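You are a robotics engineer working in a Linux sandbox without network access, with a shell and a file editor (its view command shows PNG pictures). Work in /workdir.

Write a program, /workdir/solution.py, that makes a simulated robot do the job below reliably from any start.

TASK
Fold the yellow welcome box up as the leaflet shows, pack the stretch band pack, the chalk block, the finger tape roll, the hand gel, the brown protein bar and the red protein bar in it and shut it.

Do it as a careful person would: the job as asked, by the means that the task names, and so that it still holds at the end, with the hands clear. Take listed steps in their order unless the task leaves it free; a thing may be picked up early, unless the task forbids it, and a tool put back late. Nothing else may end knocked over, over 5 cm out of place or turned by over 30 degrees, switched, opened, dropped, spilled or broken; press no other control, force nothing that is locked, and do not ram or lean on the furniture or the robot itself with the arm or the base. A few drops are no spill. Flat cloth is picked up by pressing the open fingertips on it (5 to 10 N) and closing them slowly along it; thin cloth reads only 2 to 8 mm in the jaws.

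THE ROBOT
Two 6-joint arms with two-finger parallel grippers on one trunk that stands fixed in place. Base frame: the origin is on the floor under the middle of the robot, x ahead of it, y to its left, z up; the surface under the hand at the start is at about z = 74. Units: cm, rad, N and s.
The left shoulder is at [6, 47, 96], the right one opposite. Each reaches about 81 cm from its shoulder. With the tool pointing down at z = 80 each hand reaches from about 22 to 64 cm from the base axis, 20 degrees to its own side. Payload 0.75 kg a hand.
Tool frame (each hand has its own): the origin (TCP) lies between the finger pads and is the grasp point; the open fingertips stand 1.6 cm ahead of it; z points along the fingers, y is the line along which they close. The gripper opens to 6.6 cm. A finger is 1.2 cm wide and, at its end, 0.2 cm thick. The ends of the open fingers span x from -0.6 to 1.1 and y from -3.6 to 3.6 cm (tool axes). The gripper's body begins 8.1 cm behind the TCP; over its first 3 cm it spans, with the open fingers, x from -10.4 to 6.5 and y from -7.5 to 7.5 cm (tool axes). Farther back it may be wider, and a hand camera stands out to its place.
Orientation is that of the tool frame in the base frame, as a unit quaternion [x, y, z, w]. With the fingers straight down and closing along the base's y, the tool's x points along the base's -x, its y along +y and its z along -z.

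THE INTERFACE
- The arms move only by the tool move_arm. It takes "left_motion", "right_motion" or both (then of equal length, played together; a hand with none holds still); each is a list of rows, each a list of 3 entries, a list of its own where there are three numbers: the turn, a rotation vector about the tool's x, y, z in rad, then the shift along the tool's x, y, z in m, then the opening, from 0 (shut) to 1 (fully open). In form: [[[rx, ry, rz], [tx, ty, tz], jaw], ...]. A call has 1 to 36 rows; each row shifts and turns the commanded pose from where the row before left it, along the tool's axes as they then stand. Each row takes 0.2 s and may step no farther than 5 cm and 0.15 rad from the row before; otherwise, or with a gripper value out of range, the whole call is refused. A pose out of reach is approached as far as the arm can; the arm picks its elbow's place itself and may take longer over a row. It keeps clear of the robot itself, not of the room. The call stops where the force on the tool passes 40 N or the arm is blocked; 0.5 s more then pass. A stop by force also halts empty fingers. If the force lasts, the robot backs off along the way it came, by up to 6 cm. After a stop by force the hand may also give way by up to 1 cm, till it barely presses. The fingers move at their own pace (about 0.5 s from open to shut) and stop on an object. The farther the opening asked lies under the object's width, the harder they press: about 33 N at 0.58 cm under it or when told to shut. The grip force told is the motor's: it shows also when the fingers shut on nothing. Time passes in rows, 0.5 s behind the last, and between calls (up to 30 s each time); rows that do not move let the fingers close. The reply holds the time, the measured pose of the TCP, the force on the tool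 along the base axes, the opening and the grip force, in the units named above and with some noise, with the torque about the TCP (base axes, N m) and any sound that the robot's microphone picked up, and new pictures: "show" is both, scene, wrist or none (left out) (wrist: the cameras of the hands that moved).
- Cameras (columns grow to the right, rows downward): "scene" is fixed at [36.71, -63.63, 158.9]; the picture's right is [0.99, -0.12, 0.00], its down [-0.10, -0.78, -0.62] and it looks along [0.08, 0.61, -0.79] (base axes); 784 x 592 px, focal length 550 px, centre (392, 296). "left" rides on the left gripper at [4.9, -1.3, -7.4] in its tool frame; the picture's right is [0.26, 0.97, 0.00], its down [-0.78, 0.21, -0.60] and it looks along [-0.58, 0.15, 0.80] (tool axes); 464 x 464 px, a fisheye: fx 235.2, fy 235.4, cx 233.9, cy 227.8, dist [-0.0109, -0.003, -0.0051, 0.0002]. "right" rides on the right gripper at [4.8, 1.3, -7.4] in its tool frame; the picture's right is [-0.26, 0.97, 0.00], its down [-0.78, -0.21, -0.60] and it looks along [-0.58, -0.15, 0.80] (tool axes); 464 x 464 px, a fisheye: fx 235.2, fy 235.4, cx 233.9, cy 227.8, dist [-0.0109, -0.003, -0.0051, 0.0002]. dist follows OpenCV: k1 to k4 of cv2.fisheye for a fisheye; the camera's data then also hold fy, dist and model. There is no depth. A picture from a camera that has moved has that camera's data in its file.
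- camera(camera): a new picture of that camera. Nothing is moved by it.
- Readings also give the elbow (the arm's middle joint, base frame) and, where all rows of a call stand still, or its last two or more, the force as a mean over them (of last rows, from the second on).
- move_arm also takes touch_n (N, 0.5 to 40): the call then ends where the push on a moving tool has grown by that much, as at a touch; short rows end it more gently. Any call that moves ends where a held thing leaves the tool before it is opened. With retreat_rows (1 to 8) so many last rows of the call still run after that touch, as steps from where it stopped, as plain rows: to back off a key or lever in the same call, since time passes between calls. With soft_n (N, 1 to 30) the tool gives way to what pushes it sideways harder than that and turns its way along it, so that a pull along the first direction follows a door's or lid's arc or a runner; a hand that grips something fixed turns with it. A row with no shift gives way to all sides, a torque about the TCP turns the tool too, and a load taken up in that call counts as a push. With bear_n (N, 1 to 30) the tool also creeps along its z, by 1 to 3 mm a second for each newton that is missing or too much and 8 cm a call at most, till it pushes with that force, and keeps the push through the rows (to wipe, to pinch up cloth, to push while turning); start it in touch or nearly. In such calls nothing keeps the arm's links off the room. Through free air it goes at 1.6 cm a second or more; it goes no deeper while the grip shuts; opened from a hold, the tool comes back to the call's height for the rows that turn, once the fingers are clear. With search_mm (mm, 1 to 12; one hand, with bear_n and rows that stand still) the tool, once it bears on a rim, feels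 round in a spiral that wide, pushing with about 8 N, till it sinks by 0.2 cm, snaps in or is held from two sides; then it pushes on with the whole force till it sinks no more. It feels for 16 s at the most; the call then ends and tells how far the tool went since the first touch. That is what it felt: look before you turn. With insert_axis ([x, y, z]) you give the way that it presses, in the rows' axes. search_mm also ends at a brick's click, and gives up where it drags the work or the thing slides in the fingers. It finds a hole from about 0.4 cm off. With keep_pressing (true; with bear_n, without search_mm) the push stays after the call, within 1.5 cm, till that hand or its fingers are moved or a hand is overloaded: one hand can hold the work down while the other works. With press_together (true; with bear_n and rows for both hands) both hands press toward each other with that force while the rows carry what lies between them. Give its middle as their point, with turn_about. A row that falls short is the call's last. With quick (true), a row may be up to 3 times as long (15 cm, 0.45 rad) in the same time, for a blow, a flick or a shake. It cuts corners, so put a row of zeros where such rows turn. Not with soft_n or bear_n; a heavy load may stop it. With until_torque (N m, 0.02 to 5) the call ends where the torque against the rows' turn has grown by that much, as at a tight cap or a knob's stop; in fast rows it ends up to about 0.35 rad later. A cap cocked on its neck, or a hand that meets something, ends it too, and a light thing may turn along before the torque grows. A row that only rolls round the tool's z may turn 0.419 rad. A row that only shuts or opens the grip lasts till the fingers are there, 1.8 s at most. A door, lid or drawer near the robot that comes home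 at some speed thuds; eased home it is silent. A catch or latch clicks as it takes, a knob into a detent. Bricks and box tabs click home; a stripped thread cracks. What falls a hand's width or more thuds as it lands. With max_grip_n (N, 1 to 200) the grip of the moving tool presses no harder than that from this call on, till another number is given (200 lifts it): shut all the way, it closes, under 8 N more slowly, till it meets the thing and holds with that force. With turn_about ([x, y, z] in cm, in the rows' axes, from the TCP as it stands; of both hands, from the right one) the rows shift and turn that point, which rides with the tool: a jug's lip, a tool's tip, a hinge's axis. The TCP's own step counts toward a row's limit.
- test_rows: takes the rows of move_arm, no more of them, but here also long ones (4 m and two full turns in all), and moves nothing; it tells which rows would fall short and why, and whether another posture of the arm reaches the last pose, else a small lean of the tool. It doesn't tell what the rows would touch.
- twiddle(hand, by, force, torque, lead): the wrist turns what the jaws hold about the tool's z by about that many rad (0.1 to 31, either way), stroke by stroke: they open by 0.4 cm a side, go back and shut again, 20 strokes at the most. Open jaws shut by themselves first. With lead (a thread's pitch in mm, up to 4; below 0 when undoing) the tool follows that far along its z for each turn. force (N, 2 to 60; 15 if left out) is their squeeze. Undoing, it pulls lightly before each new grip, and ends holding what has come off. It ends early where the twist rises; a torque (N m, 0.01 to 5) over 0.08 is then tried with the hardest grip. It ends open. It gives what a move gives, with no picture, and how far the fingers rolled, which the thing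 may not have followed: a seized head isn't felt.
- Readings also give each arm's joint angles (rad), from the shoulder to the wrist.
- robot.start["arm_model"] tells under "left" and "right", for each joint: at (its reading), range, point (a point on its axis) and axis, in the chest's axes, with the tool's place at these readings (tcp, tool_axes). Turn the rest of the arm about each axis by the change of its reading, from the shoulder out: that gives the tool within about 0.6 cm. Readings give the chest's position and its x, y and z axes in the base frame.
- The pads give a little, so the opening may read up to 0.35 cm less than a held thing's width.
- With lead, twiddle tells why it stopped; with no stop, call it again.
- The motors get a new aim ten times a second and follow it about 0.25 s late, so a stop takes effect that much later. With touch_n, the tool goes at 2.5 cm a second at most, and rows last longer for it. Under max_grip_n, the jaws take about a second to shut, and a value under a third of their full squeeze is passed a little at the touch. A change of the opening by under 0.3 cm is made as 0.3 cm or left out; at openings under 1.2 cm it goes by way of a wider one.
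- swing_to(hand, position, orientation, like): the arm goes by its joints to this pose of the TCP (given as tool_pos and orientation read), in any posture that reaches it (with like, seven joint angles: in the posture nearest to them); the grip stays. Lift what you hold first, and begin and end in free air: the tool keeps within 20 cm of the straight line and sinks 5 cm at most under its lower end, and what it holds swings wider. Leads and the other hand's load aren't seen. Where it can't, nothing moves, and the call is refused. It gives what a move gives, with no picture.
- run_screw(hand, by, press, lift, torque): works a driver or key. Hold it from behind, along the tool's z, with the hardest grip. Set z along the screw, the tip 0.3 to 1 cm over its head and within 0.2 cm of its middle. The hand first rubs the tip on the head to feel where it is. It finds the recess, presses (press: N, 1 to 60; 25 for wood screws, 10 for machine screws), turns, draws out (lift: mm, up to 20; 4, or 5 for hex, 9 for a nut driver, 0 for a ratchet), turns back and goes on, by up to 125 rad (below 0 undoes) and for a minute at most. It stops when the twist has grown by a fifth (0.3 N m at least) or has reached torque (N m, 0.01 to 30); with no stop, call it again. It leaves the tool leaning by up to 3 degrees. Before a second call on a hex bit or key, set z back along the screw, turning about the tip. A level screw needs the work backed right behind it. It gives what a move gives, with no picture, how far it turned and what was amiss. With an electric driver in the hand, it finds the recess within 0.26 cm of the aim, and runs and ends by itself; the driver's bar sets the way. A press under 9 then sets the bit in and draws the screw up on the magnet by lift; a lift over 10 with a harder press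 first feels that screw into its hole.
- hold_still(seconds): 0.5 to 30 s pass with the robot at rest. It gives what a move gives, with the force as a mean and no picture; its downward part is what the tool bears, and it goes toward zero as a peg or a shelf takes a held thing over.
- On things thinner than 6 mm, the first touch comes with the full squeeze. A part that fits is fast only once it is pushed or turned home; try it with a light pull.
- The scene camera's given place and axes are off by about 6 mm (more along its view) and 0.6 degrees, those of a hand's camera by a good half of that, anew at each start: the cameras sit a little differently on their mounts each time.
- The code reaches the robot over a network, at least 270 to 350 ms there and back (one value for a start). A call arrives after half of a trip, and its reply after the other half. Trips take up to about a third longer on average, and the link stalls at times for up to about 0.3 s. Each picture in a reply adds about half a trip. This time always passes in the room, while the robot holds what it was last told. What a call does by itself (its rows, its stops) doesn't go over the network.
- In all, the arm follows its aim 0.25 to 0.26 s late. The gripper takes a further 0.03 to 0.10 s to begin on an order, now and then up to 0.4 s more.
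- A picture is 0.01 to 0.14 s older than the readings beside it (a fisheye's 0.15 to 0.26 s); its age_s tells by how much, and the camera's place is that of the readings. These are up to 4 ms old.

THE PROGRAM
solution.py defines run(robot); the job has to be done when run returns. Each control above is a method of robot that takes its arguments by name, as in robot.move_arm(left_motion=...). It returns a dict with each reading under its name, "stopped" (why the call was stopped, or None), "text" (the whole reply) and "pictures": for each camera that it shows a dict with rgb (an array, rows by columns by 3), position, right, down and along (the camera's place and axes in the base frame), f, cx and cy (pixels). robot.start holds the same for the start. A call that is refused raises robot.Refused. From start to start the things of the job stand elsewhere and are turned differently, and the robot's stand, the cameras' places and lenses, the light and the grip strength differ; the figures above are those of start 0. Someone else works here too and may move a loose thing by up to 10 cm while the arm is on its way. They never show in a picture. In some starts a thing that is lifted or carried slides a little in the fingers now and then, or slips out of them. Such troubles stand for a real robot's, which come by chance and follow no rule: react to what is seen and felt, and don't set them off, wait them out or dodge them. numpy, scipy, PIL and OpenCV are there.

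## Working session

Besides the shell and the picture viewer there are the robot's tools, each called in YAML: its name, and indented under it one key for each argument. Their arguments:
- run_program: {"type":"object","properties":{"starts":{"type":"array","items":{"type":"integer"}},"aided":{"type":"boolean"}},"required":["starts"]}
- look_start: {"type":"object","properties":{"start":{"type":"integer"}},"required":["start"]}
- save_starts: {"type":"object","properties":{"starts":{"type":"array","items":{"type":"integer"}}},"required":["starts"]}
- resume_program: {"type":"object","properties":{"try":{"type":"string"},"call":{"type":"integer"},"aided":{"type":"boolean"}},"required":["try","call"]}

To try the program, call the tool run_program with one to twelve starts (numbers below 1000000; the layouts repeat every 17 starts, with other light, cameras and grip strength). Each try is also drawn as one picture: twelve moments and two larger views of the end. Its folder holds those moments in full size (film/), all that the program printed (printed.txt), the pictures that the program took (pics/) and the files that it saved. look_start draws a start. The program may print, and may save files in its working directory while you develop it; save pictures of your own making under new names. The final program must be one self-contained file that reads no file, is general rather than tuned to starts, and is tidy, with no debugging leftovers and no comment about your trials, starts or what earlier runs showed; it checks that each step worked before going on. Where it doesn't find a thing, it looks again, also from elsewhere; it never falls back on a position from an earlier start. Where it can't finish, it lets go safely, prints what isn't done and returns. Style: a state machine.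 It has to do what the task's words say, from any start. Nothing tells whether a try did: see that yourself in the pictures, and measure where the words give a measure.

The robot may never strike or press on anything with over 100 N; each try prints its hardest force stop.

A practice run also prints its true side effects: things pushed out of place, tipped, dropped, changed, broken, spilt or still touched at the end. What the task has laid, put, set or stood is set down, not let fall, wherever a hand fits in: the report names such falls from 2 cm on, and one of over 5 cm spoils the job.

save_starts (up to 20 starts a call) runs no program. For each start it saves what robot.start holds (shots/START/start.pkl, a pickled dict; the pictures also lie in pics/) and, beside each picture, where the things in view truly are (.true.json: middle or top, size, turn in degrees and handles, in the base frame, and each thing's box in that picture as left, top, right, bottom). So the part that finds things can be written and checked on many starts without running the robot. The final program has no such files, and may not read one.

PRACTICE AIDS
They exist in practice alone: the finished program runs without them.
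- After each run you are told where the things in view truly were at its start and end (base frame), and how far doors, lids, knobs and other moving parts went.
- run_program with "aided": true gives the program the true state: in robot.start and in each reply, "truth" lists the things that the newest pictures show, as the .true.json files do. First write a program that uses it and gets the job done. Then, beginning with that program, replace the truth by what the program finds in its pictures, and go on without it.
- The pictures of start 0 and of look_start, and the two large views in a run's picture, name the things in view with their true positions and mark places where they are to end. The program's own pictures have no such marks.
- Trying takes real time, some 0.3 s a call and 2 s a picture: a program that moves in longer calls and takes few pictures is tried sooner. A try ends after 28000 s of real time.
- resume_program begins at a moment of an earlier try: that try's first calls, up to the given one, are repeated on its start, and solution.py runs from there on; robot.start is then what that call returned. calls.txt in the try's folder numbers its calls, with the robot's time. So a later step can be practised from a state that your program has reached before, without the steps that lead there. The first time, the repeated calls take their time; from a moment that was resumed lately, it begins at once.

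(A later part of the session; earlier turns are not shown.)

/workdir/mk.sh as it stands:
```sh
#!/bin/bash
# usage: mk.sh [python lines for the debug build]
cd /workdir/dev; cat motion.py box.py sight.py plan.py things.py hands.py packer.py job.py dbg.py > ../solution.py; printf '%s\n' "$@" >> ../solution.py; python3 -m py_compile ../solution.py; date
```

```bash
cd /workdir; cat dev/job.py; cat dev/dbg.py
```

```text
SIDES_PLACE, FRONT_PLACE, PACKING_PLACE = (42.5, -5, -18), (40.3, -4.8, 11), (41, 3.5, 0)
FAR_WING_PLACE, NEAR_WING_PLACE = (42, 7, -3), (43.5, 7.6, 3.5)
EAR_ORDER = ('far back ear', 'near back ear', 'far front ear', 'near front ear')
TRIES, SETBACKS = 5, 25


class Job:
    """The state machine: each state does one step, checks it, and gives the state that follows."""

    def __init__(self, robot):
        self.robot = robot
        self.hands = Packer(robot)
        self.left, self.right = self.hands.left, self.hands.right
        self.state = self.find_blank
        self.peaks = {'far side': 143, 'near side': 143, 'front': 100, 'tuck': 112, 'far wing': 155, 'near wing': 156}
        self.calibrated = self.locked = False
        self.unsure = None

    @property
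    def folds(self):
        return self.hands.box.folds

    def run(self):
        in_a_row = in_all = 0
        while self.state:
            try:
                if in_a_row:
                    self.recover()
                self.state, in_a_row = self.state(), 0
            except (Setback, self.robot.Refused, ValueError, cv2.error) as trouble:
                in_a_row, in_all = in_a_row + 1, in_all + 1
                print(f'{self.state.__name__}: {trouble}')
                if in_a_row >= TRIES or in_all == SETBACKS:
                    self.state = None if self.state == self.give_up else self.give_up
                    in_a_row = TRIES - 2

    def let_go(self):
        hands = self.hands
        if hands.set_down:
            hands.rig.go(self.left, Pose(jaw=0.0), rest=3)
            hands.put_down(self.left)
        for arm in sorted(hands.rig.arms, key=lambda arm: arm is hands.holder):
            if arm.jaw < 1 and arm.opening > 0.1:
                hands.rig.go(arm, Pose(jaw=3.0), rest=2, max_grip_n=200)
            hands.lift(arm)

    def recover(self):
        """Get both hands clear and look afresh."""
        self.let_go()
        self.hands.overviews.clear()
        self.hands.placed = None
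        if self.calibrated and self.state != self.give_up:
            self.hands.survey(*(self.unsure or (self.left, 0, 2)))

    def find_blank(self):
        hands = self.hands
        view = View(self.robot.camera(camera='scene')['pictures']['scene'])
        found = search_box([view], flat_box(40, -8, 0), 27, 180)
        box, agreement, _ = fit_outline(view, found, (2, 2, 0.3, 0.01, 0.01, 0.15), (12, 9, 7, 5, 4, 4))
        if agreement < 0.45:
            hands.park(self.left)
            hands.park(self.right)
            raise Setback('the blank is not to be seen')
        hands.box = flat_box(*box.p[:2], box.yaw)
        return self.calibrate

    def calibrate(self):
        try:
            self.hands.calibrate()
        except Setback:
            self.find_blank()
            raise
        self.calibrated = True
        return self.crease_sides

    def crease(self, arm, name, alongs, panel, wanted, seen_from, **how):
        """Fold a flap and see that it stays folded far enough; if not, the next try takes it farther."""
        self.unsure = (arm, *seen_from, [name])
        self.hands.fold_flap(arm, name, alongs, panel, self.peaks[name], **how)
        self.hands.survey(*self.unsure)
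        if self.folds[name] < wanted:
            self.peaks[name] += min((wanted + 3 - self.folds[name]) * 1.3, 8) * (self.folds[name] > wanted - 25)
            raise Setback(f'the {name} springs back too far')
        self.unsure = None

    def crease_sides(self):
        for name, arm, u in (('far side', self.right, 4), ('near side', self.left, -4)):
            if self.folds[name] < 79:
                self.hands.place(SIDES_PLACE)
                self.crease(arm, name, [3, 5, 0], 'base', 79, (u, 0), press=6, dwell=10)
                return self.crease_sides
        return self.turn_ears

    def turn_ears(self):
        for name in EAR_ORDER:
            if self.folds[name] < 80:
                arm = self.right if 'back' in name else self.left
                self.hands.place(FRONT_PLACE)
                self.unsure = (arm, 0, 0, [name])
                self.hands.turn_ear(arm, name, 150)
                self.hands.locate(self.hands.view(arm), [name])
                if self.folds[name] < 80:
                    raise Setback(f'the {name} is not turned in')
                self.unsure = None
                return self.turn_ears
        return self.raise_front

    def raise_front(self):
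        self.hands.place(FRONT_PLACE)
        self.crease(self.left, 'front', [0, 2, -2], 'base', 25, (0, 8), slant=20)
        return self.roll_front

    def roll_front(self):
        if self.folds['front'] < 25:
            return self.raise_front
        if self.folds['front'] < 80:
            self.unsure = (self.left, 0, 6, ['front'], [dict(self.folds), ROLLED_UP, SPRUNG_OPEN])
            if not self.hands.lies_near(FRONT_PLACE, 3.5):
                self.hands.place(FRONT_PLACE)
            self.hands.roll_front(self.left)
            self.hands.survey(*self.unsure)
            if self.folds['front'] < 80:
                raise Setback('the front wall springs open again')
        return self.lock_front

    def lock_front(self):
        """The tabs click home in their slots; till they have, the rim is pressed and the wall squeezed."""
        hands = self.hands
        if self.folds['front'] < 80:
            return self.roll_front
        hands.note_folds(ROLLED_UP)
        for step in (hands.press_rim, hands.clamp_again, hands.press_rim):
            if hands.rig.clicks < 2:
                step(self.left)
        if hands.rig.clicks < 2:
            raise Setback('the front wall is not locked')
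        self.locked, self.unsure = True, None
        return self.crease_lid_flaps

    def crease_lid_flaps(self):
        for name, alongs, wanted, seen_from, hold, dwell in (('tuck', [3, 5, 1], 55, (0, -26), 32, 3),
                                                             ('far wing', [-1.8, 0], 88, (3, -22), 28, 10),
                                                             ('near wing', [1.8, 0], 88, (-3, -22), 28, 10)):
            if self.folds[name] < wanted:
                self.hands.place(NEAR_WING_PLACE if name == 'near wing' else FAR_WING_PLACE)
                self.crease(self.right, name, alongs, 'lid', wanted, seen_from, hold=hold, dwell=dwell)
                return self.crease_lid_flaps
        return self.raise_back

    def raise_back(self):
        hands = self.hands
        if self.folds['back'] < 12:
            hands.place(PACKING_PLACE)
        self.unsure = (self.left, 0, 0, ['back'])
        hands.raise_back(self.right)
        hands.park(self.right)
        hands.survey(*self.unsure)
        if self.folds['back'] < 25:
            raise Setback('the back wall does not stay up')
        self.unsure = None
        return self.pack

    def pack(self):
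        hands = self.hands
        for thing in THINGS:
            if thing not in hands.packed:
                lying, views = hands.seek(self.left, thing)
                if hands.make_room(self.left, thing, lying, PACKING_PLACE):
                    lying, views = hands.seek(self.left, thing)
                hands.carry(self.left, thing, lying, views)
                if not hands.is_packed(self.left, thing):
                    raise Setback(f'the {thing.name} does not lie at its place in the box')
                hands.packed.append(thing)
                return self.pack
        return self.shut_lid

    def shut_lid(self):
        hands = self.hands
        self.unsure = (self.left, 0, 3, ['back', 'lid', 'back', 'lid'])
        if self.folds['lid'] < 5:
            hands.survey(self.left, 0, 2, ['back'])
        if self.folds['back'] + self.folds['lid'] < 160:
            hands.place(PACKING_PLACE)
            hands.tuck_lid_in(self.left, self.right)
        hands.press_lid(self.left)
        hands.rig.wait(5)
        hands.survey(*self.unsure)
        if self.folds['back'] + self.folds['lid'] < 175:
            raise Setback('the lid does not stay shut')
        return self.finish

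    def finish(self):
        self.hands.park(self.left)
        self.hands.park(self.right)
        print('The box is folded, packed and shut.')

    def give_up(self):
        missing = [thing.name for thing in THINGS if thing not in self.hands.packed]
        print('Not done:', '; '.join(['the box is not folded up'] * (not self.locked)
                                     + [f'the {name} is not packed' for name in missing] + ['the lid is not shut']))
        self.hands.park(self.left)
        self.hands.park(self.right)


def run(robot):
    Job(robot).run()

import pickle, copy, traceback, time
np.set_printoptions(precision=2, suppress=True, linewidth=200)
LOG=[]; TRUTH={}; MARKS={}; BASE=[0]; DBG={}; OUT=[]; COUNT=[0]
_print=print
def log(*a,end='\n'): OUT.append(' '.join(str(np.round(x,2) if isinstance(x,float) else x) for x in a)+end)
def print(*a):
    import sys
    e=sys.exc_info()[1]
    log('!!',N(),*a); _print(N(),*a)
    if isinstance(e,(ValueError,cv2.error)): log(traceback.format_exc()); _print('EXC',traceback.format_exc()[-600:])
def short(n): return n.replace('yellow welcome box','').strip().replace('right ','near ').replace('left ','far ').replace('wall top','rim').replace(' wall','').replace('lid flap','tuck').replace('lid ','')
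def N(): return '#%d'%(BASE[0]+COUNT[0])
class Counted:
    def __init__(s,r): s.r=r; s.start=r.start; s.Refused=r.Refused
    def __getattr__(s,k):
        f=getattr(s.r,k)
        def call(**kw):
            if SHOW[0] and k=='move_arm': kw['show']='both'
            COUNT[0]+=1; reply=f(**kw)
            if 'truth' in reply: TRUTH.update({short(t['name']):t for t in reply['truth']})
            return reply
        return call
SHOW=[False]; JOB=[None]
_take=Rig.take
def _t(self,reply):
    r=_take(self,reply); h=JOB[0].hands
    LOG.append(dict(reply,n=BASE[0]+COUNT[0],box=(h.box.R,h.box.p,dict(h.box.folds)),aim={a.name:a.aim for a in self.arms},cal={a.name:(a.offset,a.camera_shift,a.camera_turn,a.table_tint) for a in self.arms}))
    if reply['stopped']: print('STOP',reply['stopped'][:130])
    for l in reply['text'].split('\n'):
        if 'heard' in l: log(N(),l[-110:])
        if 'out of reach' in l: print(l[-110:])
    return r
Rig.take=_t
_move=Rig.move
def _m(self,ways,**o):
    r=_move(self,ways,**o)
    who=[f.name for f in traceback.extract_stack() if f.name not in('_m','go','move','<module>')][-1]
    if who not in('travel','picture','lift','settle','hover','_tr'):
        log(N(),who,*['%s d %s F %s op %.2f'%(a.name[0],a.p-a.aim[1],np.round(a.force),a.opening) for a in ways],tru() if SHOW[0] else '')
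    return r
Rig.move=_m
def tru():
    t={short(t['name']):t for t in JOB[0].hands.rig.reply.get('truth',[])}; b=t.get('')
    return 'T %s %s'%(b and '%.1f %.1f %.0f/%d'%(*b['centre'][:2],(b['yaw']+360)%360-180,b['tilt']),' '.join('%s=%.0f'%(''.join(w[0] for w in k.split()) if ' ' in k else k,v['now']) for k,v in sorted(t.items()) if 'now' in v and abs(v['now'])>0.7))
_fit=fit_outline
def fit_outline(*a,**k):
    r=_fit(*a,**k); DBG.setdefault('q',[]).append(round(r[1],2)); return r
_locate=Hands.locate
def _l(s,view,folds=(),shapes=({},)):
    DBG['q']=[]
    try: return _locate(s,view,folds,shapes)
    finally: b=s.box; log(N(),'  V',b.p[:2],'%.1f'%b.yaw,'q',*DBG['q'],{k:round(b.folds[k]) for k in list(folds)+['inner']*(len(shapes)>1)},tru())
Hands.locate=_l
_lsq=least_squares
def least_squares(*a,**k):
    r=_lsq(*a,**k); DBG['cal']=r.cost; return r
_cal=Hands.calibrate
def _c(s):
    DBG['q']=[]
    try: _cal(s)
    finally: log(N(),'cal',DBG.get('cal'),*DBG['q'],s.box.p,s.box.yaw,tru())
Hands.calibrate=_c
_choose=choose
def choose(dislike,*groups):
    t0=time.process_time(); v=_choose(dislike,*groups); k=0; sp=[]
    for g in groups:
        n=len(g[0].option); sp+=[c.spare for c in g if list(c.option)==v[k:k+n]][:1]; k+=n
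    who=traceback.extract_stack()[-2].name
    if who not in('view_down',): log(N(),'  choose',who,v,np.array(sp),'%.1fs'%(time.process_time()-t0))
    return v
def _show(tag,thing,r):
    t=TRUTH.get(thing.name)
    log(N(),'  '+tag,thing.name[:6],r and (np.round(r.p,1).tolist(),round(r.heading),round(float(r.misfit),1)),'T',t and (t['centre'],t['yaw'],t.get('tilt')))
_again=Packer.seen_again
def _li(s,view,thing,lying,misfit):
    r=_again(s,view,thing,lying,misfit); _show('I',thing,r); return r
Packer.seen_again=_li
_range=Packer.range_on
def _ra(s,arm,thing,rough):
    r=_range(s,arm,thing,rough); _show('S',thing,r[0]); return r
Packer.range_on=_ra
_isp=Packer.is_packed
def _ip(s,arm,thing):
    r=_isp(s,arm,thing); t=TRUTH.get(thing.name); b=TRUTH.get('')
    if t and b: log(N(),'  P',thing.name[:6],r,'off',np.round((np.array(t['centre'])-b['centre'])@spin(UP,b['yaw']+180)-[*thing.slot[:2],0],1),'yaw',(t['yaw']-b['yaw'])%180,'tilt',t.get('tilt'))
    return r
Packer.is_packed=_ip
DROPS={}
_travel=Hands.travel
def _tr(s,arm,pose):
    who=traceback.extract_stack()[-2].name
    if who=='carry' and s.set_down and DROPS.get(s.set_down[0].name[:3]):
        v=DROPS[s.set_down[0].name[:3]].pop(0); rows=arm.rows
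        def cut(way,step,turn):
            out=[]
            for p in way:
                (R0,p0)=arm.aim; n=1+int(np.linalg.norm(p.p-p0)/1.0); w=rotvec(R0.T@p.R)
                for t in np.arange(1,n+1)/n:
                    q=Pose(R0@rot(w*t),p0+(p.p-p0)*t,0.0)
                    if q.p[2]>TABLE+9.5 and ((q.p-s.box.p)@s.box.R)[1]<v:
                        out+=rows([q],step,turn); arm.jaw=6.6; return out+rows([Pose(p=q.p+unit(p.p-p0)*1.5)],step,turn)+rows([Pose()],step,turn)
                out+=rows([p],step,turn)
            return out
        arm.rows=cut
        try: _travel(s,arm,pose)
        except Setback: pass
        finally: del arm.rows
        raise Setback('DROPPED at v=%.1f'%v)
    return _travel(s,arm,pose)
Hands.travel=_tr
def mark(job,name):
    h=job.hands; k=name; i=1
    while k in MARKS: i+=1; k='%s%d'%(name,i)
    MARKS[k]=copy.deepcopy(dict(call=BASE[0]+COUNT[0],truth=TRUTH,box=(h.box.R,h.box.p,dict(h.box.folds)),holder=h.holder and h.holder.name,clicks=h.rig.clicks,
        ease=h.ease,placed=h.placed,packed=[t.name for t in h.packed],state=name,job={k:v for k,v in job.__dict__.items() if k not in('robot','hands','left','right','state','unsure')},
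        arms=[({k:v for k,v in a.__dict__.items() if k!='kin'},a.kin.__dict__) for a in h.rig.arms]))
    log('== MARK',k,N(),'t=%.0f'%h.rig.reply.get('time_s',0))
def restore(robot,m):
    job=object.__new__(Job); h=job.hands=object.__new__(Packer); g=h.rig=object.__new__(Rig); job.robot=g.robot=robot; g.reply=robot.start; arms=[]
    for d,k in m['arms']:
        a=object.__new__(Arm); a.__dict__.update(d); a.kin=object.__new__(Kinematics); a.kin.__dict__.update(k); arms.append(a)
    g.arms=tuple(arms); g.left,g.right=h.left,h.right=job.left,job.right=arms; h.box=Box(*m['box']); TRUTH.update(m['truth']); BASE[0]=m['call']
    h.holder=m['holder'] and getattr(h,m['holder']); g.clicks=m['clicks']; h.ease=m['ease']; h.placed=m.get('placed'); h.packed=[t for t in THINGS if t.name in m['packed']]; h.overviews={}; h.set_down=None; h.first_places={}; h.last_held={}
    job.__dict__.update(m['job']); job.unsure=None; job.peaks.setdefault('front',100); job.state=getattr(job,{'crease_rim':'raise_front'}.get(m['state'],m['state'])); JOB[0]=job
    return job
def resume(robot,run,name): return restore(robot,pickle.load(open('/workdir/runs/%s/marks.pkl'%run,'rb'))[name])
def _wrap(name):
    f=getattr(Job,name)
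    def g(self):
        if self.state.__name__==name:
            if name==STOP_AT: return None
            mark(self,name); SHOW[0]=name in SHOW_IN
        return f(self)
    g.__name__=name; setattr(Job,name,g)
for _n in [n for n,f in Job.__dict__.items() if callable(f) and n not in('__init__','run','let_go','recover','crease') and f.__code__.co_argcount==1]: _wrap(_n)
RESUME=None; STOP_AT=None; SHOW_IN=(); SCRIPT=None
def run(robot):
    robot=Counted(robot)
    try:
        if RESUME: job=resume(robot,*RESUME)
        else:
            TRUTH.update({short(t['name']):t for t in robot.start.get('truth',[])}); job=JOB[0]=Job(robot)
        SCRIPT(job) if SCRIPT else job.run()
    finally:
        pickle.dump([robot.start]+LOG,open('log.pkl','wb')); pickle.dump(MARKS,open('marks.pkl','wb')); open('dbg.txt','w').write(''.join(OUT))
```

```bash
cd /workdir; ./mk.sh; cat dev/motion.py dev/box.py
```

```text
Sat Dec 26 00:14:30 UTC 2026
from collections import namedtuple
from functools import cached_property
from itertools import combinations, product
from types import MappingProxyType

import numpy as np
import cv2
from scipy.optimize import least_squares
from scipy.spatial.transform import Rotation

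UP = np.array([0.0, 0.0, 1.0])
TABLE = 74.0
FULL_OPENING = 6.6


class Setback(Exception):
    """A step did not go as planned and may be tried again."""


def unit(v):
    v = np.asarray(v, float)
    return v / max(np.linalg.norm(v), 1e-12)


def level(v):
    return unit([v[0], v[1], 0.0])


def apart(a, b):
    return np.linalg.norm((a - b)[:2])


def rot(v):
    return cv2.Rodrigues(np.asarray(v, float))[0]


def rotvec(R):
    return Rotation.from_matrix(R).as_rotvec()


def spin(axis, degrees):
    return rot(unit(axis) * np.radians(degrees))


def leaning(toward, degrees):
    """Direction that points down, leant by so many degrees toward a level direction."""
    a = np.radians(degrees)
    return level(toward) * np.sin(a) - UP * np.cos(a)


def tool_axes(z, x=None, y=None):
    """Tool orientation with the fingers along z and its x (or y) axis as near as may be to the one given."""
    z = unit(z)
    if x is None:
        x = np.cross(y, z)
    x = unit(x - z * np.dot(x, z))
    return np.stack([x, np.cross(z, x), z], 1)


Pose = namedtuple('Pose', 'R p jaw load', defaults=(None, None, None, np.zeros(6)))


def lowest_corner(R, y=0.0):
    """The lowest point of a fingertip's end, in the tool's axes."""
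    return np.array([0.42 - 0.52 * np.clip(R[2, 0] / 0.1, -1, 1), y, 1.6])


def touching(R, point, jaw=0.0, finger=0, force=(0, 0, 0)):
    """The pose in which a fingertip (-1, 1, or 0 for both) lies at a point and pushes with a force."""
    reach = R @ lowest_corner(R, finger * jaw / 2)
    return Pose(R, point - reach, jaw, np.r_[force, np.cross(reach, force)])


def raised(pose, height):
    return Pose(pose.R, pose.p + UP * height, pose.jaw)


class Kinematics:
    JOINTS = [0, 1, 3, 4, 5, 6]
    WEIGHT = np.array([1, 1, 1, 20, 20, 20.0])

    def __init__(self, model, chest):
        j = self.JOINTS
        self.q0 = np.array(model['at'])[j]
        self.limits = np.array(model['range'])[j]
        self.points = np.array(model['point'])[j] + chest
        self.axes = np.array([unit(a) for a in np.array(model['axis'])[j]])
        self.p0 = np.array(model['tcp']) + chest
        self.R0 = Rotation.from_matrix(np.array(model['tool_axes']).T).as_matrix()
        self.shoulder = self.points[1]

    def chain(self, q):
        R, t, axes, points = np.eye(3), np.zeros(3), [], []
        for a, c, dq in zip(self.axes, self.points, q - self.q0):
            axes.append(R @ a)
            points.append(R @ c + t)
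            r = rot(a * dq)
            t = R @ (c - r @ c) + t
            R = R @ r
        return R @ self.R0, R @ self.p0 + t, np.array(axes), np.array(points)

    def forward(self, q):
        return self.chain(q)[:2]

    def jacobian(self, q):
        _, p, axes, points = self.chain(q)
        return np.vstack([np.cross(axes, p - points).T, axes.T])

    def inverse(self, R, p, q):
        """Joint angles near q for a tool pose, and how far they miss it."""
        q = np.array(q, float)
        for _ in range(40):
            R1, p1, axes, points = self.chain(q)
            e = np.r_[p - p1, cv2.Rodrigues(R @ R1.T)[0].ravel()] * self.WEIGHT
            if np.linalg.norm(e) < 2e-3:
                break
            J = np.vstack([np.cross(axes, p1 - points).T, axes.T]) * self.WEIGHT[:, None]
            d = np.linalg.solve(J.T @ J + 0.1 * np.eye(6), J.T @ e)
            q = np.clip(q + d * min(1.0, 0.4 / np.abs(d).max()), self.limits[:, 0], self.limits[:, 1])
        return q, float(np.linalg.norm(e))

    def solve(self, R, p):
        """Joint angles for a tool pose in the usual posture, elbow up and wrist bent down."""
        x, y, _ = p - R[:, 2] * 20 - self.shoulder
        return self.inverse(R, p, [np.arctan2(y, x) * self.axes[0, 2], 0.6, 1.0, 0.0, 1.3, 0.0])


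class Arm:
    """One arm. Rows are planned in joint space, so that sag and friction lag can be made up for."""
    FRICTION = np.array([5.4, 12.5, 6.8, 2.5, 1.5, 4.0]) / 1000
    SAG = np.array([0.0, 22.0, 9.0, 0.0, 0.0, 0.0]) / 1000
    STIFFNESS = np.array([70, 285, 165, 40, 60, 15.0]) * 100

    def __init__(self, name, reading):
        self.name = name
        self.kin = Kinematics(reading['arm_model'][name], np.array(reading['chest position']))
        self.offset = np.zeros(6)
        self.camera_shift, self.camera_turn, self.table_tint = np.zeros(3), np.eye(3), None
        self.read(reading)
        self.jaw = self.opening
        self.load = np.zeros(6)
        self.sense = np.zeros(6)
        self.bias = np.zeros(6)
        self.q = self.q_now
        self.aim = self.command = (self.R, self.p)
        self.lost = True

    def read(self, reading):
        n = self.name
        self.told = Rotation.from_quat(reading[n + '_orientation']).as_matrix(), np.array(reading[n + '_tool_pos'], float)
        self.opening = reading[n + '_opening']
        self.force = np.array(reading.get(n + '_mean force', reading[n + '_wrist_force']), float)
        joints = np.array(reading[n + '_joint angles'])[Kinematics.JOINTS]
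        self.q_now = self.kin.inverse(*self.told, joints)[0] + self.offset
        self.R, self.p = self.kin.forward(self.q_now)

    def view(self, picture):
        """A picture of this arm's camera, put where the camera truly is."""
        view = View(picture)
        R, p = self.told
        view.eye = self.p + self.R @ ((view.eye - p) @ R + self.camera_shift)
        view.R = self.R @ self.camera_turn @ R.T @ view.R
        return view

    def give(self, q, load):
        return self.kin.jacobian(q).T @ load / self.STIFFNESS

    def lead(self, q, p):
        """What has to be added to joint angles q for the arm to come to rest at them, bearing its load."""
        weight = np.ones(6)
        weight[1] = np.linalg.norm((p - self.kin.shoulder)[:2]) / 55
        return weight * (self.FRICTION * self.sense - self.SAG) + self.give(q, self.load) + self.bias - self.offset

    def rebase(self):
        """Take the pose that is read as the one aimed at, with the command left as it is."""
        q_command = self.kin.inverse(*self.command, self.q_now)[0]
        self.bias += q_command - self.q_now - self.lead(self.q_now, self.p)
        self.q, self.aim = self.q_now, (self.R, self.p)

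    def rows(self, way, step, turn):
        """Rows that lead through poses; what a pose leaves open stays as it is."""
        out = []
        for R1, p1, jaw1, load1 in way:
            (R0, p0), jaw0, load0 = self.aim, self.jaw, self.load
            R1 = R0 if R1 is None else R1
            p1 = p0 if p1 is None else np.asarray(p1, float)
            jaw1 = jaw0 if jaw1 is None else jaw1
            w = rotvec(R0.T @ R1)
            n = 1 + int(max(np.linalg.norm(p1 - p0) / step, np.linalg.norm(w) / turn, np.linalg.norm((load1 - load0)[:3]) / 6))
            for t in np.arange(1, n + 1) / n:
                R, p = R0 @ rot(w * t), p0 + (p1 - p0) * t
                q = self.kin.inverse(R, p, self.q)[0]
                self.sense = np.clip(self.sense + (q - self.q) / 0.002, -1, 1)
                self.bias = self.bias * np.exp(-np.linalg.norm(p - self.aim[1]) / 10)
                self.q, self.aim = q, (R, p)
                self.jaw, self.load = jaw0 + (jaw1 - jaw0) * t, load0 + (load1 - load0) * t
                out += self.rows_to(*self.kin.forward(q + self.lead(q, p)))
        return out

    def rows_to(self, R, p):
        Rc, pc = self.command
        w = rotvec(Rc.T @ R)
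        n = int(max(np.linalg.norm(p - pc) / 4.9, np.linalg.norm(w) / 0.145)) + 1
        out = []
        for k in range(n):
            shift = (Rc @ rot(w * k / n)).T @ (p - pc) / n / 100
            out.append([(w / n).tolist(), shift.tolist(), float(np.clip(self.jaw / FULL_OPENING, 0, 1))])
        self.command = (R, p)
        return out


class Rig:
    """Both arms behind one robot interface."""

    def __init__(self, robot):
        self.robot = robot
        self.reply = robot.start
        self.left, self.right = Arm('left', robot.start), Arm('right', robot.start)
        self.arms = (self.left, self.right)
        self.clicks = 0

    def take(self, reply):
        self.reply = reply
        self.clicks += str(reply.get('heard')).count('click')
        for arm in self.arms:
            arm.read(reply)
        return reply

    def swing(self, arm, R, p, q=None):
        """Go to a pose by the joints; after this the commanded pose is known exactly."""
        q = arm.kin.inverse(R, p, arm.q_now if q is None else q)[0] - arm.offset
        R, p = arm.kin.forward(q)
        self.take(self.robot.swing_to(hand=arm.name, position=[float(c) for c in p],
                                      orientation=Rotation.from_matrix(R).as_quat().tolist(),
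                                      like=np.insert(q, 2, 0.0).tolist()))
        arm.command, arm.lost = (R, p), False
        arm.sense = np.sign(q + arm.offset - arm.q)
        arm.rebase()

    def move(self, ways, step=3.5, turn=0.12, rest=0, show=None, **options):
        """Run {arm: waypoints} together. Returns False if the robot stopped the motion."""
        plans = {arm: arm.rows(way, step, turn) for arm, way in ways.items()}
        length = max(len(rows) for rows in plans.values()) + rest
        for arm, rows in plans.items():
            rows += [[[0, 0, 0], [0, 0, 0], rows[-1][2]]] * (length - len(rows))
        for first in range(0, length, 36):
            call = {arm.name + '_motion': rows[first:first + 36] for arm, rows in plans.items()}
            if show and first + 36 >= length:
                call['show'] = show
            reply = self.take(self.robot.move_arm(**call, **options))
            if reply['stopped'] or 'out of reach' in reply['text']:
                for arm in self.arms if 'force' in str(reply['stopped']) else plans:
                    arm.command, arm.lost, arm.load = arm.told, True, np.zeros(6)
                    arm.rebase()
                return False
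        return True

    def go(self, arm, *way, **options):
        return self.move({arm: way}, **options)

    def settle(self, arm, tolerance=0.12, tries=2):
        """Work off what is left of the position error, in free air."""
        R, p = arm.aim
        for _ in range(tries):
            if np.linalg.norm(arm.p - p) < tolerance:
                break
            arm.rebase()
            self.go(arm, Pose(R, p))

    def wait(self, seconds):
        self.take(self.robot.hold_still(seconds=seconds))

    def picture(self, arm):
        self.go(arm, Pose(load=arm.load), show='wrist')
        return self.reply['pictures'][arm.name]


CARD = 0.3
U, V = np.array([1.0, 0.0, 0.0]), np.array([0.0, 1.0, 0.0])


class Panel:
    """A convex piece of the blank, in the flat blank's axes; its hinge runs through pivot, and it lies toward out."""

    def __init__(self, parent, pivot, out, outline):
        self.parent = parent
        self.pivot = np.array([*pivot, CARD / 2])
        self.out = np.array([*out, 0.0])
        self.axis = np.cross(self.out, UP)
        outline = np.array(outline, float)
        self.outline = outline if cv2.contourArea(outline.astype(np.float32), True) > 0 else outline[::-1]
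        along = np.roll(self.outline, -1, 0) - self.outline
        self.normals = along[:, ::-1] * [1, -1] / np.linalg.norm(along, axis=1)[:, None]
        self.offsets = (self.normals * self.outline).sum(1)
        self.width = ((self.outline - pivot) @ np.array(out)).max()

    def covers(self, uv):
        return (uv @ self.normals.T <= self.offsets).all(-1)


def lay_out_blank():
    def strip(half, v0, v1, taper=0.0):
        return [(-half, v0), (half, v0), (half - taper, v1), (taper - half, v1)]

    panels = {'base': Panel(None, (0, 0), (0, 1), strip(10.65, -8.65, 8.65)),
              'front': Panel('base', (0, 8.65), (0, 1), strip(10.8, 8.65, 14.15)),
              'rim': Panel('front', (0, 14.15), (0, 1), strip(10.3, 14.15, 14.81)),
              'inner': Panel('rim', (0, 14.81), (0, 1), strip(10.3, 14.81, 20.15)),
              'back': Panel('base', (0, -8.65), (0, -1), strip(10.8, -8.65, -14.16)),
              'lid': Panel('back', (0, -14.16), (0, -1), strip(10.21, -14.16, -30.48)),
              'tuck': Panel('lid', (0, -30.48), (0, -1), strip(9.7, -30.48, -35.1, 1.0))}
    for side, s in (('near', -1), ('far', 1)):
        flip = np.array([s, 1])
        panels[side + ' side'] = Panel('base', (s * 10.65, 0), (s, 0),
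                                       np.array([(10.65, -8.31), (16.15, -8.31), (16.15, 8.31), (10.65, 8.31)]) * flip)
        panels[side + ' wing'] = Panel('lid', (s * 10.21, -22.3), (s, 0), np.array(
            [(10.21, -14.7), (12.05, -15.4), (13.1, -16.6), (14.05, -18.15), (14.88, -20.2), (14.88, -27.9), (10.21, -29.9)]) * flip)
        panels[side + ' tab'] = Panel('inner', (s * 6.0, 20.15), (0, 1),
                                      np.array([(4.2, 20.15), (7.7, 20.15), (7.5, 20.45), (4.4, 20.45)]) * flip)
        for end, t in (('front', 1), ('back', -1)):
            panels[f'{side} {end} ear'] = Panel(side + ' side', (s * 13.4, t * 8.31), (0, t), np.array(
                [(11.0, 8.31), (16.0, 8.31), (16.0, 12.1), (15.12, 14.3), (11.0, 14.3)]) * [s, t])
    return panels


PANELS = lay_out_blank()


def carried_by(name):
    return [name] + [n for key, panel in PANELS.items() if panel.parent == name for n in carried_by(key)]


def sample_edges(spacing=0.5):
    """Points along every panel's outline: {name: (points, outward normals, whether the edge is a crease)}."""
    samples = {}
    for name, panel in PANELS.items():
        points, normals = [], []
        for a, b, normal in zip(panel.outline, np.roll(panel.outline, -1, 0), panel.normals):
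            n = int(np.linalg.norm(b - a) / spacing)
            points += [a + (b - a) * (k + 0.5) / n for k in range(n)]
            normals += [normal] * n
        points, normals = np.array(points), np.array(normals)
        joined = [other for key, other in PANELS.items() if key == panel.parent or other.parent == name]
        crease = np.any([other.covers(points + normals * 0.02) for other in joined], 0)
        samples[name] = (np.c_[points, np.full(len(points), CARD / 2)], np.c_[normals, np.zeros(len(points))], crease)
    return samples


EDGES = sample_edges()
EDGE_OWNERS = np.array([name for name, (points, _, _) in EDGES.items() for _ in points])


class Box:
    """The box's pose (origin under the middle of its floor, v toward its front) and its folds in degrees."""

    def __init__(self, R, p, folds=None):
        self.R, self.p = np.array(R, float), np.array(p, float)
        self.folds = MappingProxyType({name: 0.0 for name in PANELS} if folds is None else dict(folds))

    def __call__(self, u, v=None, z=0.0):
        return self.p + self.R @ (u if v is None else np.array([u, v, z], float))

    def folded(self, folds):
        return Box(self.R, self.p, {**self.folds, **folds})

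    @property
    def yaw(self):
        return np.degrees(np.arctan2(self.R[1, 0], self.R[0, 0]))

    @cached_property
    def frames(self):
        """For each panel the turn and shift that take it from the flat blank to where it is."""
        frames = {}
        for name, panel in PANELS.items():
            R, t = frames.get(panel.parent, (self.R, self.p))
            r = spin(panel.axis, self.folds[name])
            frames[name] = (R @ r, R @ (panel.pivot - r @ panel.pivot) + t)
        return frames

    @cached_property
    def heights(self):
        return {name: (PANELS[name].outline @ R[2, :2]).max() + t[2] for name, (R, t) in self.frames.items()}

    @property
    def top(self):
        """The height that a hand has to pass over; a raised lid is gone round instead."""
        lid = carried_by('back') if self.folds['back'] > 35 and self.folds['lid'] < 45 else ()
        return max(height for name, height in self.heights.items() if name not in lid)

    def depth(self, eye, rays):
        """How far along each ray the first panel lies."""
        nearest = np.full(len(rays), np.inf)
        for name, (R, t) in self.frames.items():
            start, way = (eye - t) @ R, rays @ R
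            far = (CARD / 2 - start[2]) / np.where(np.abs(way[:, 2]) < 1e-6, 1e-6, way[:, 2])
            hit = (far > 0) & PANELS[name].covers(start[:2] + way[:, :2] * far[:, None])
            nearest = np.where(hit, np.minimum(nearest, far), nearest)
        return nearest
```

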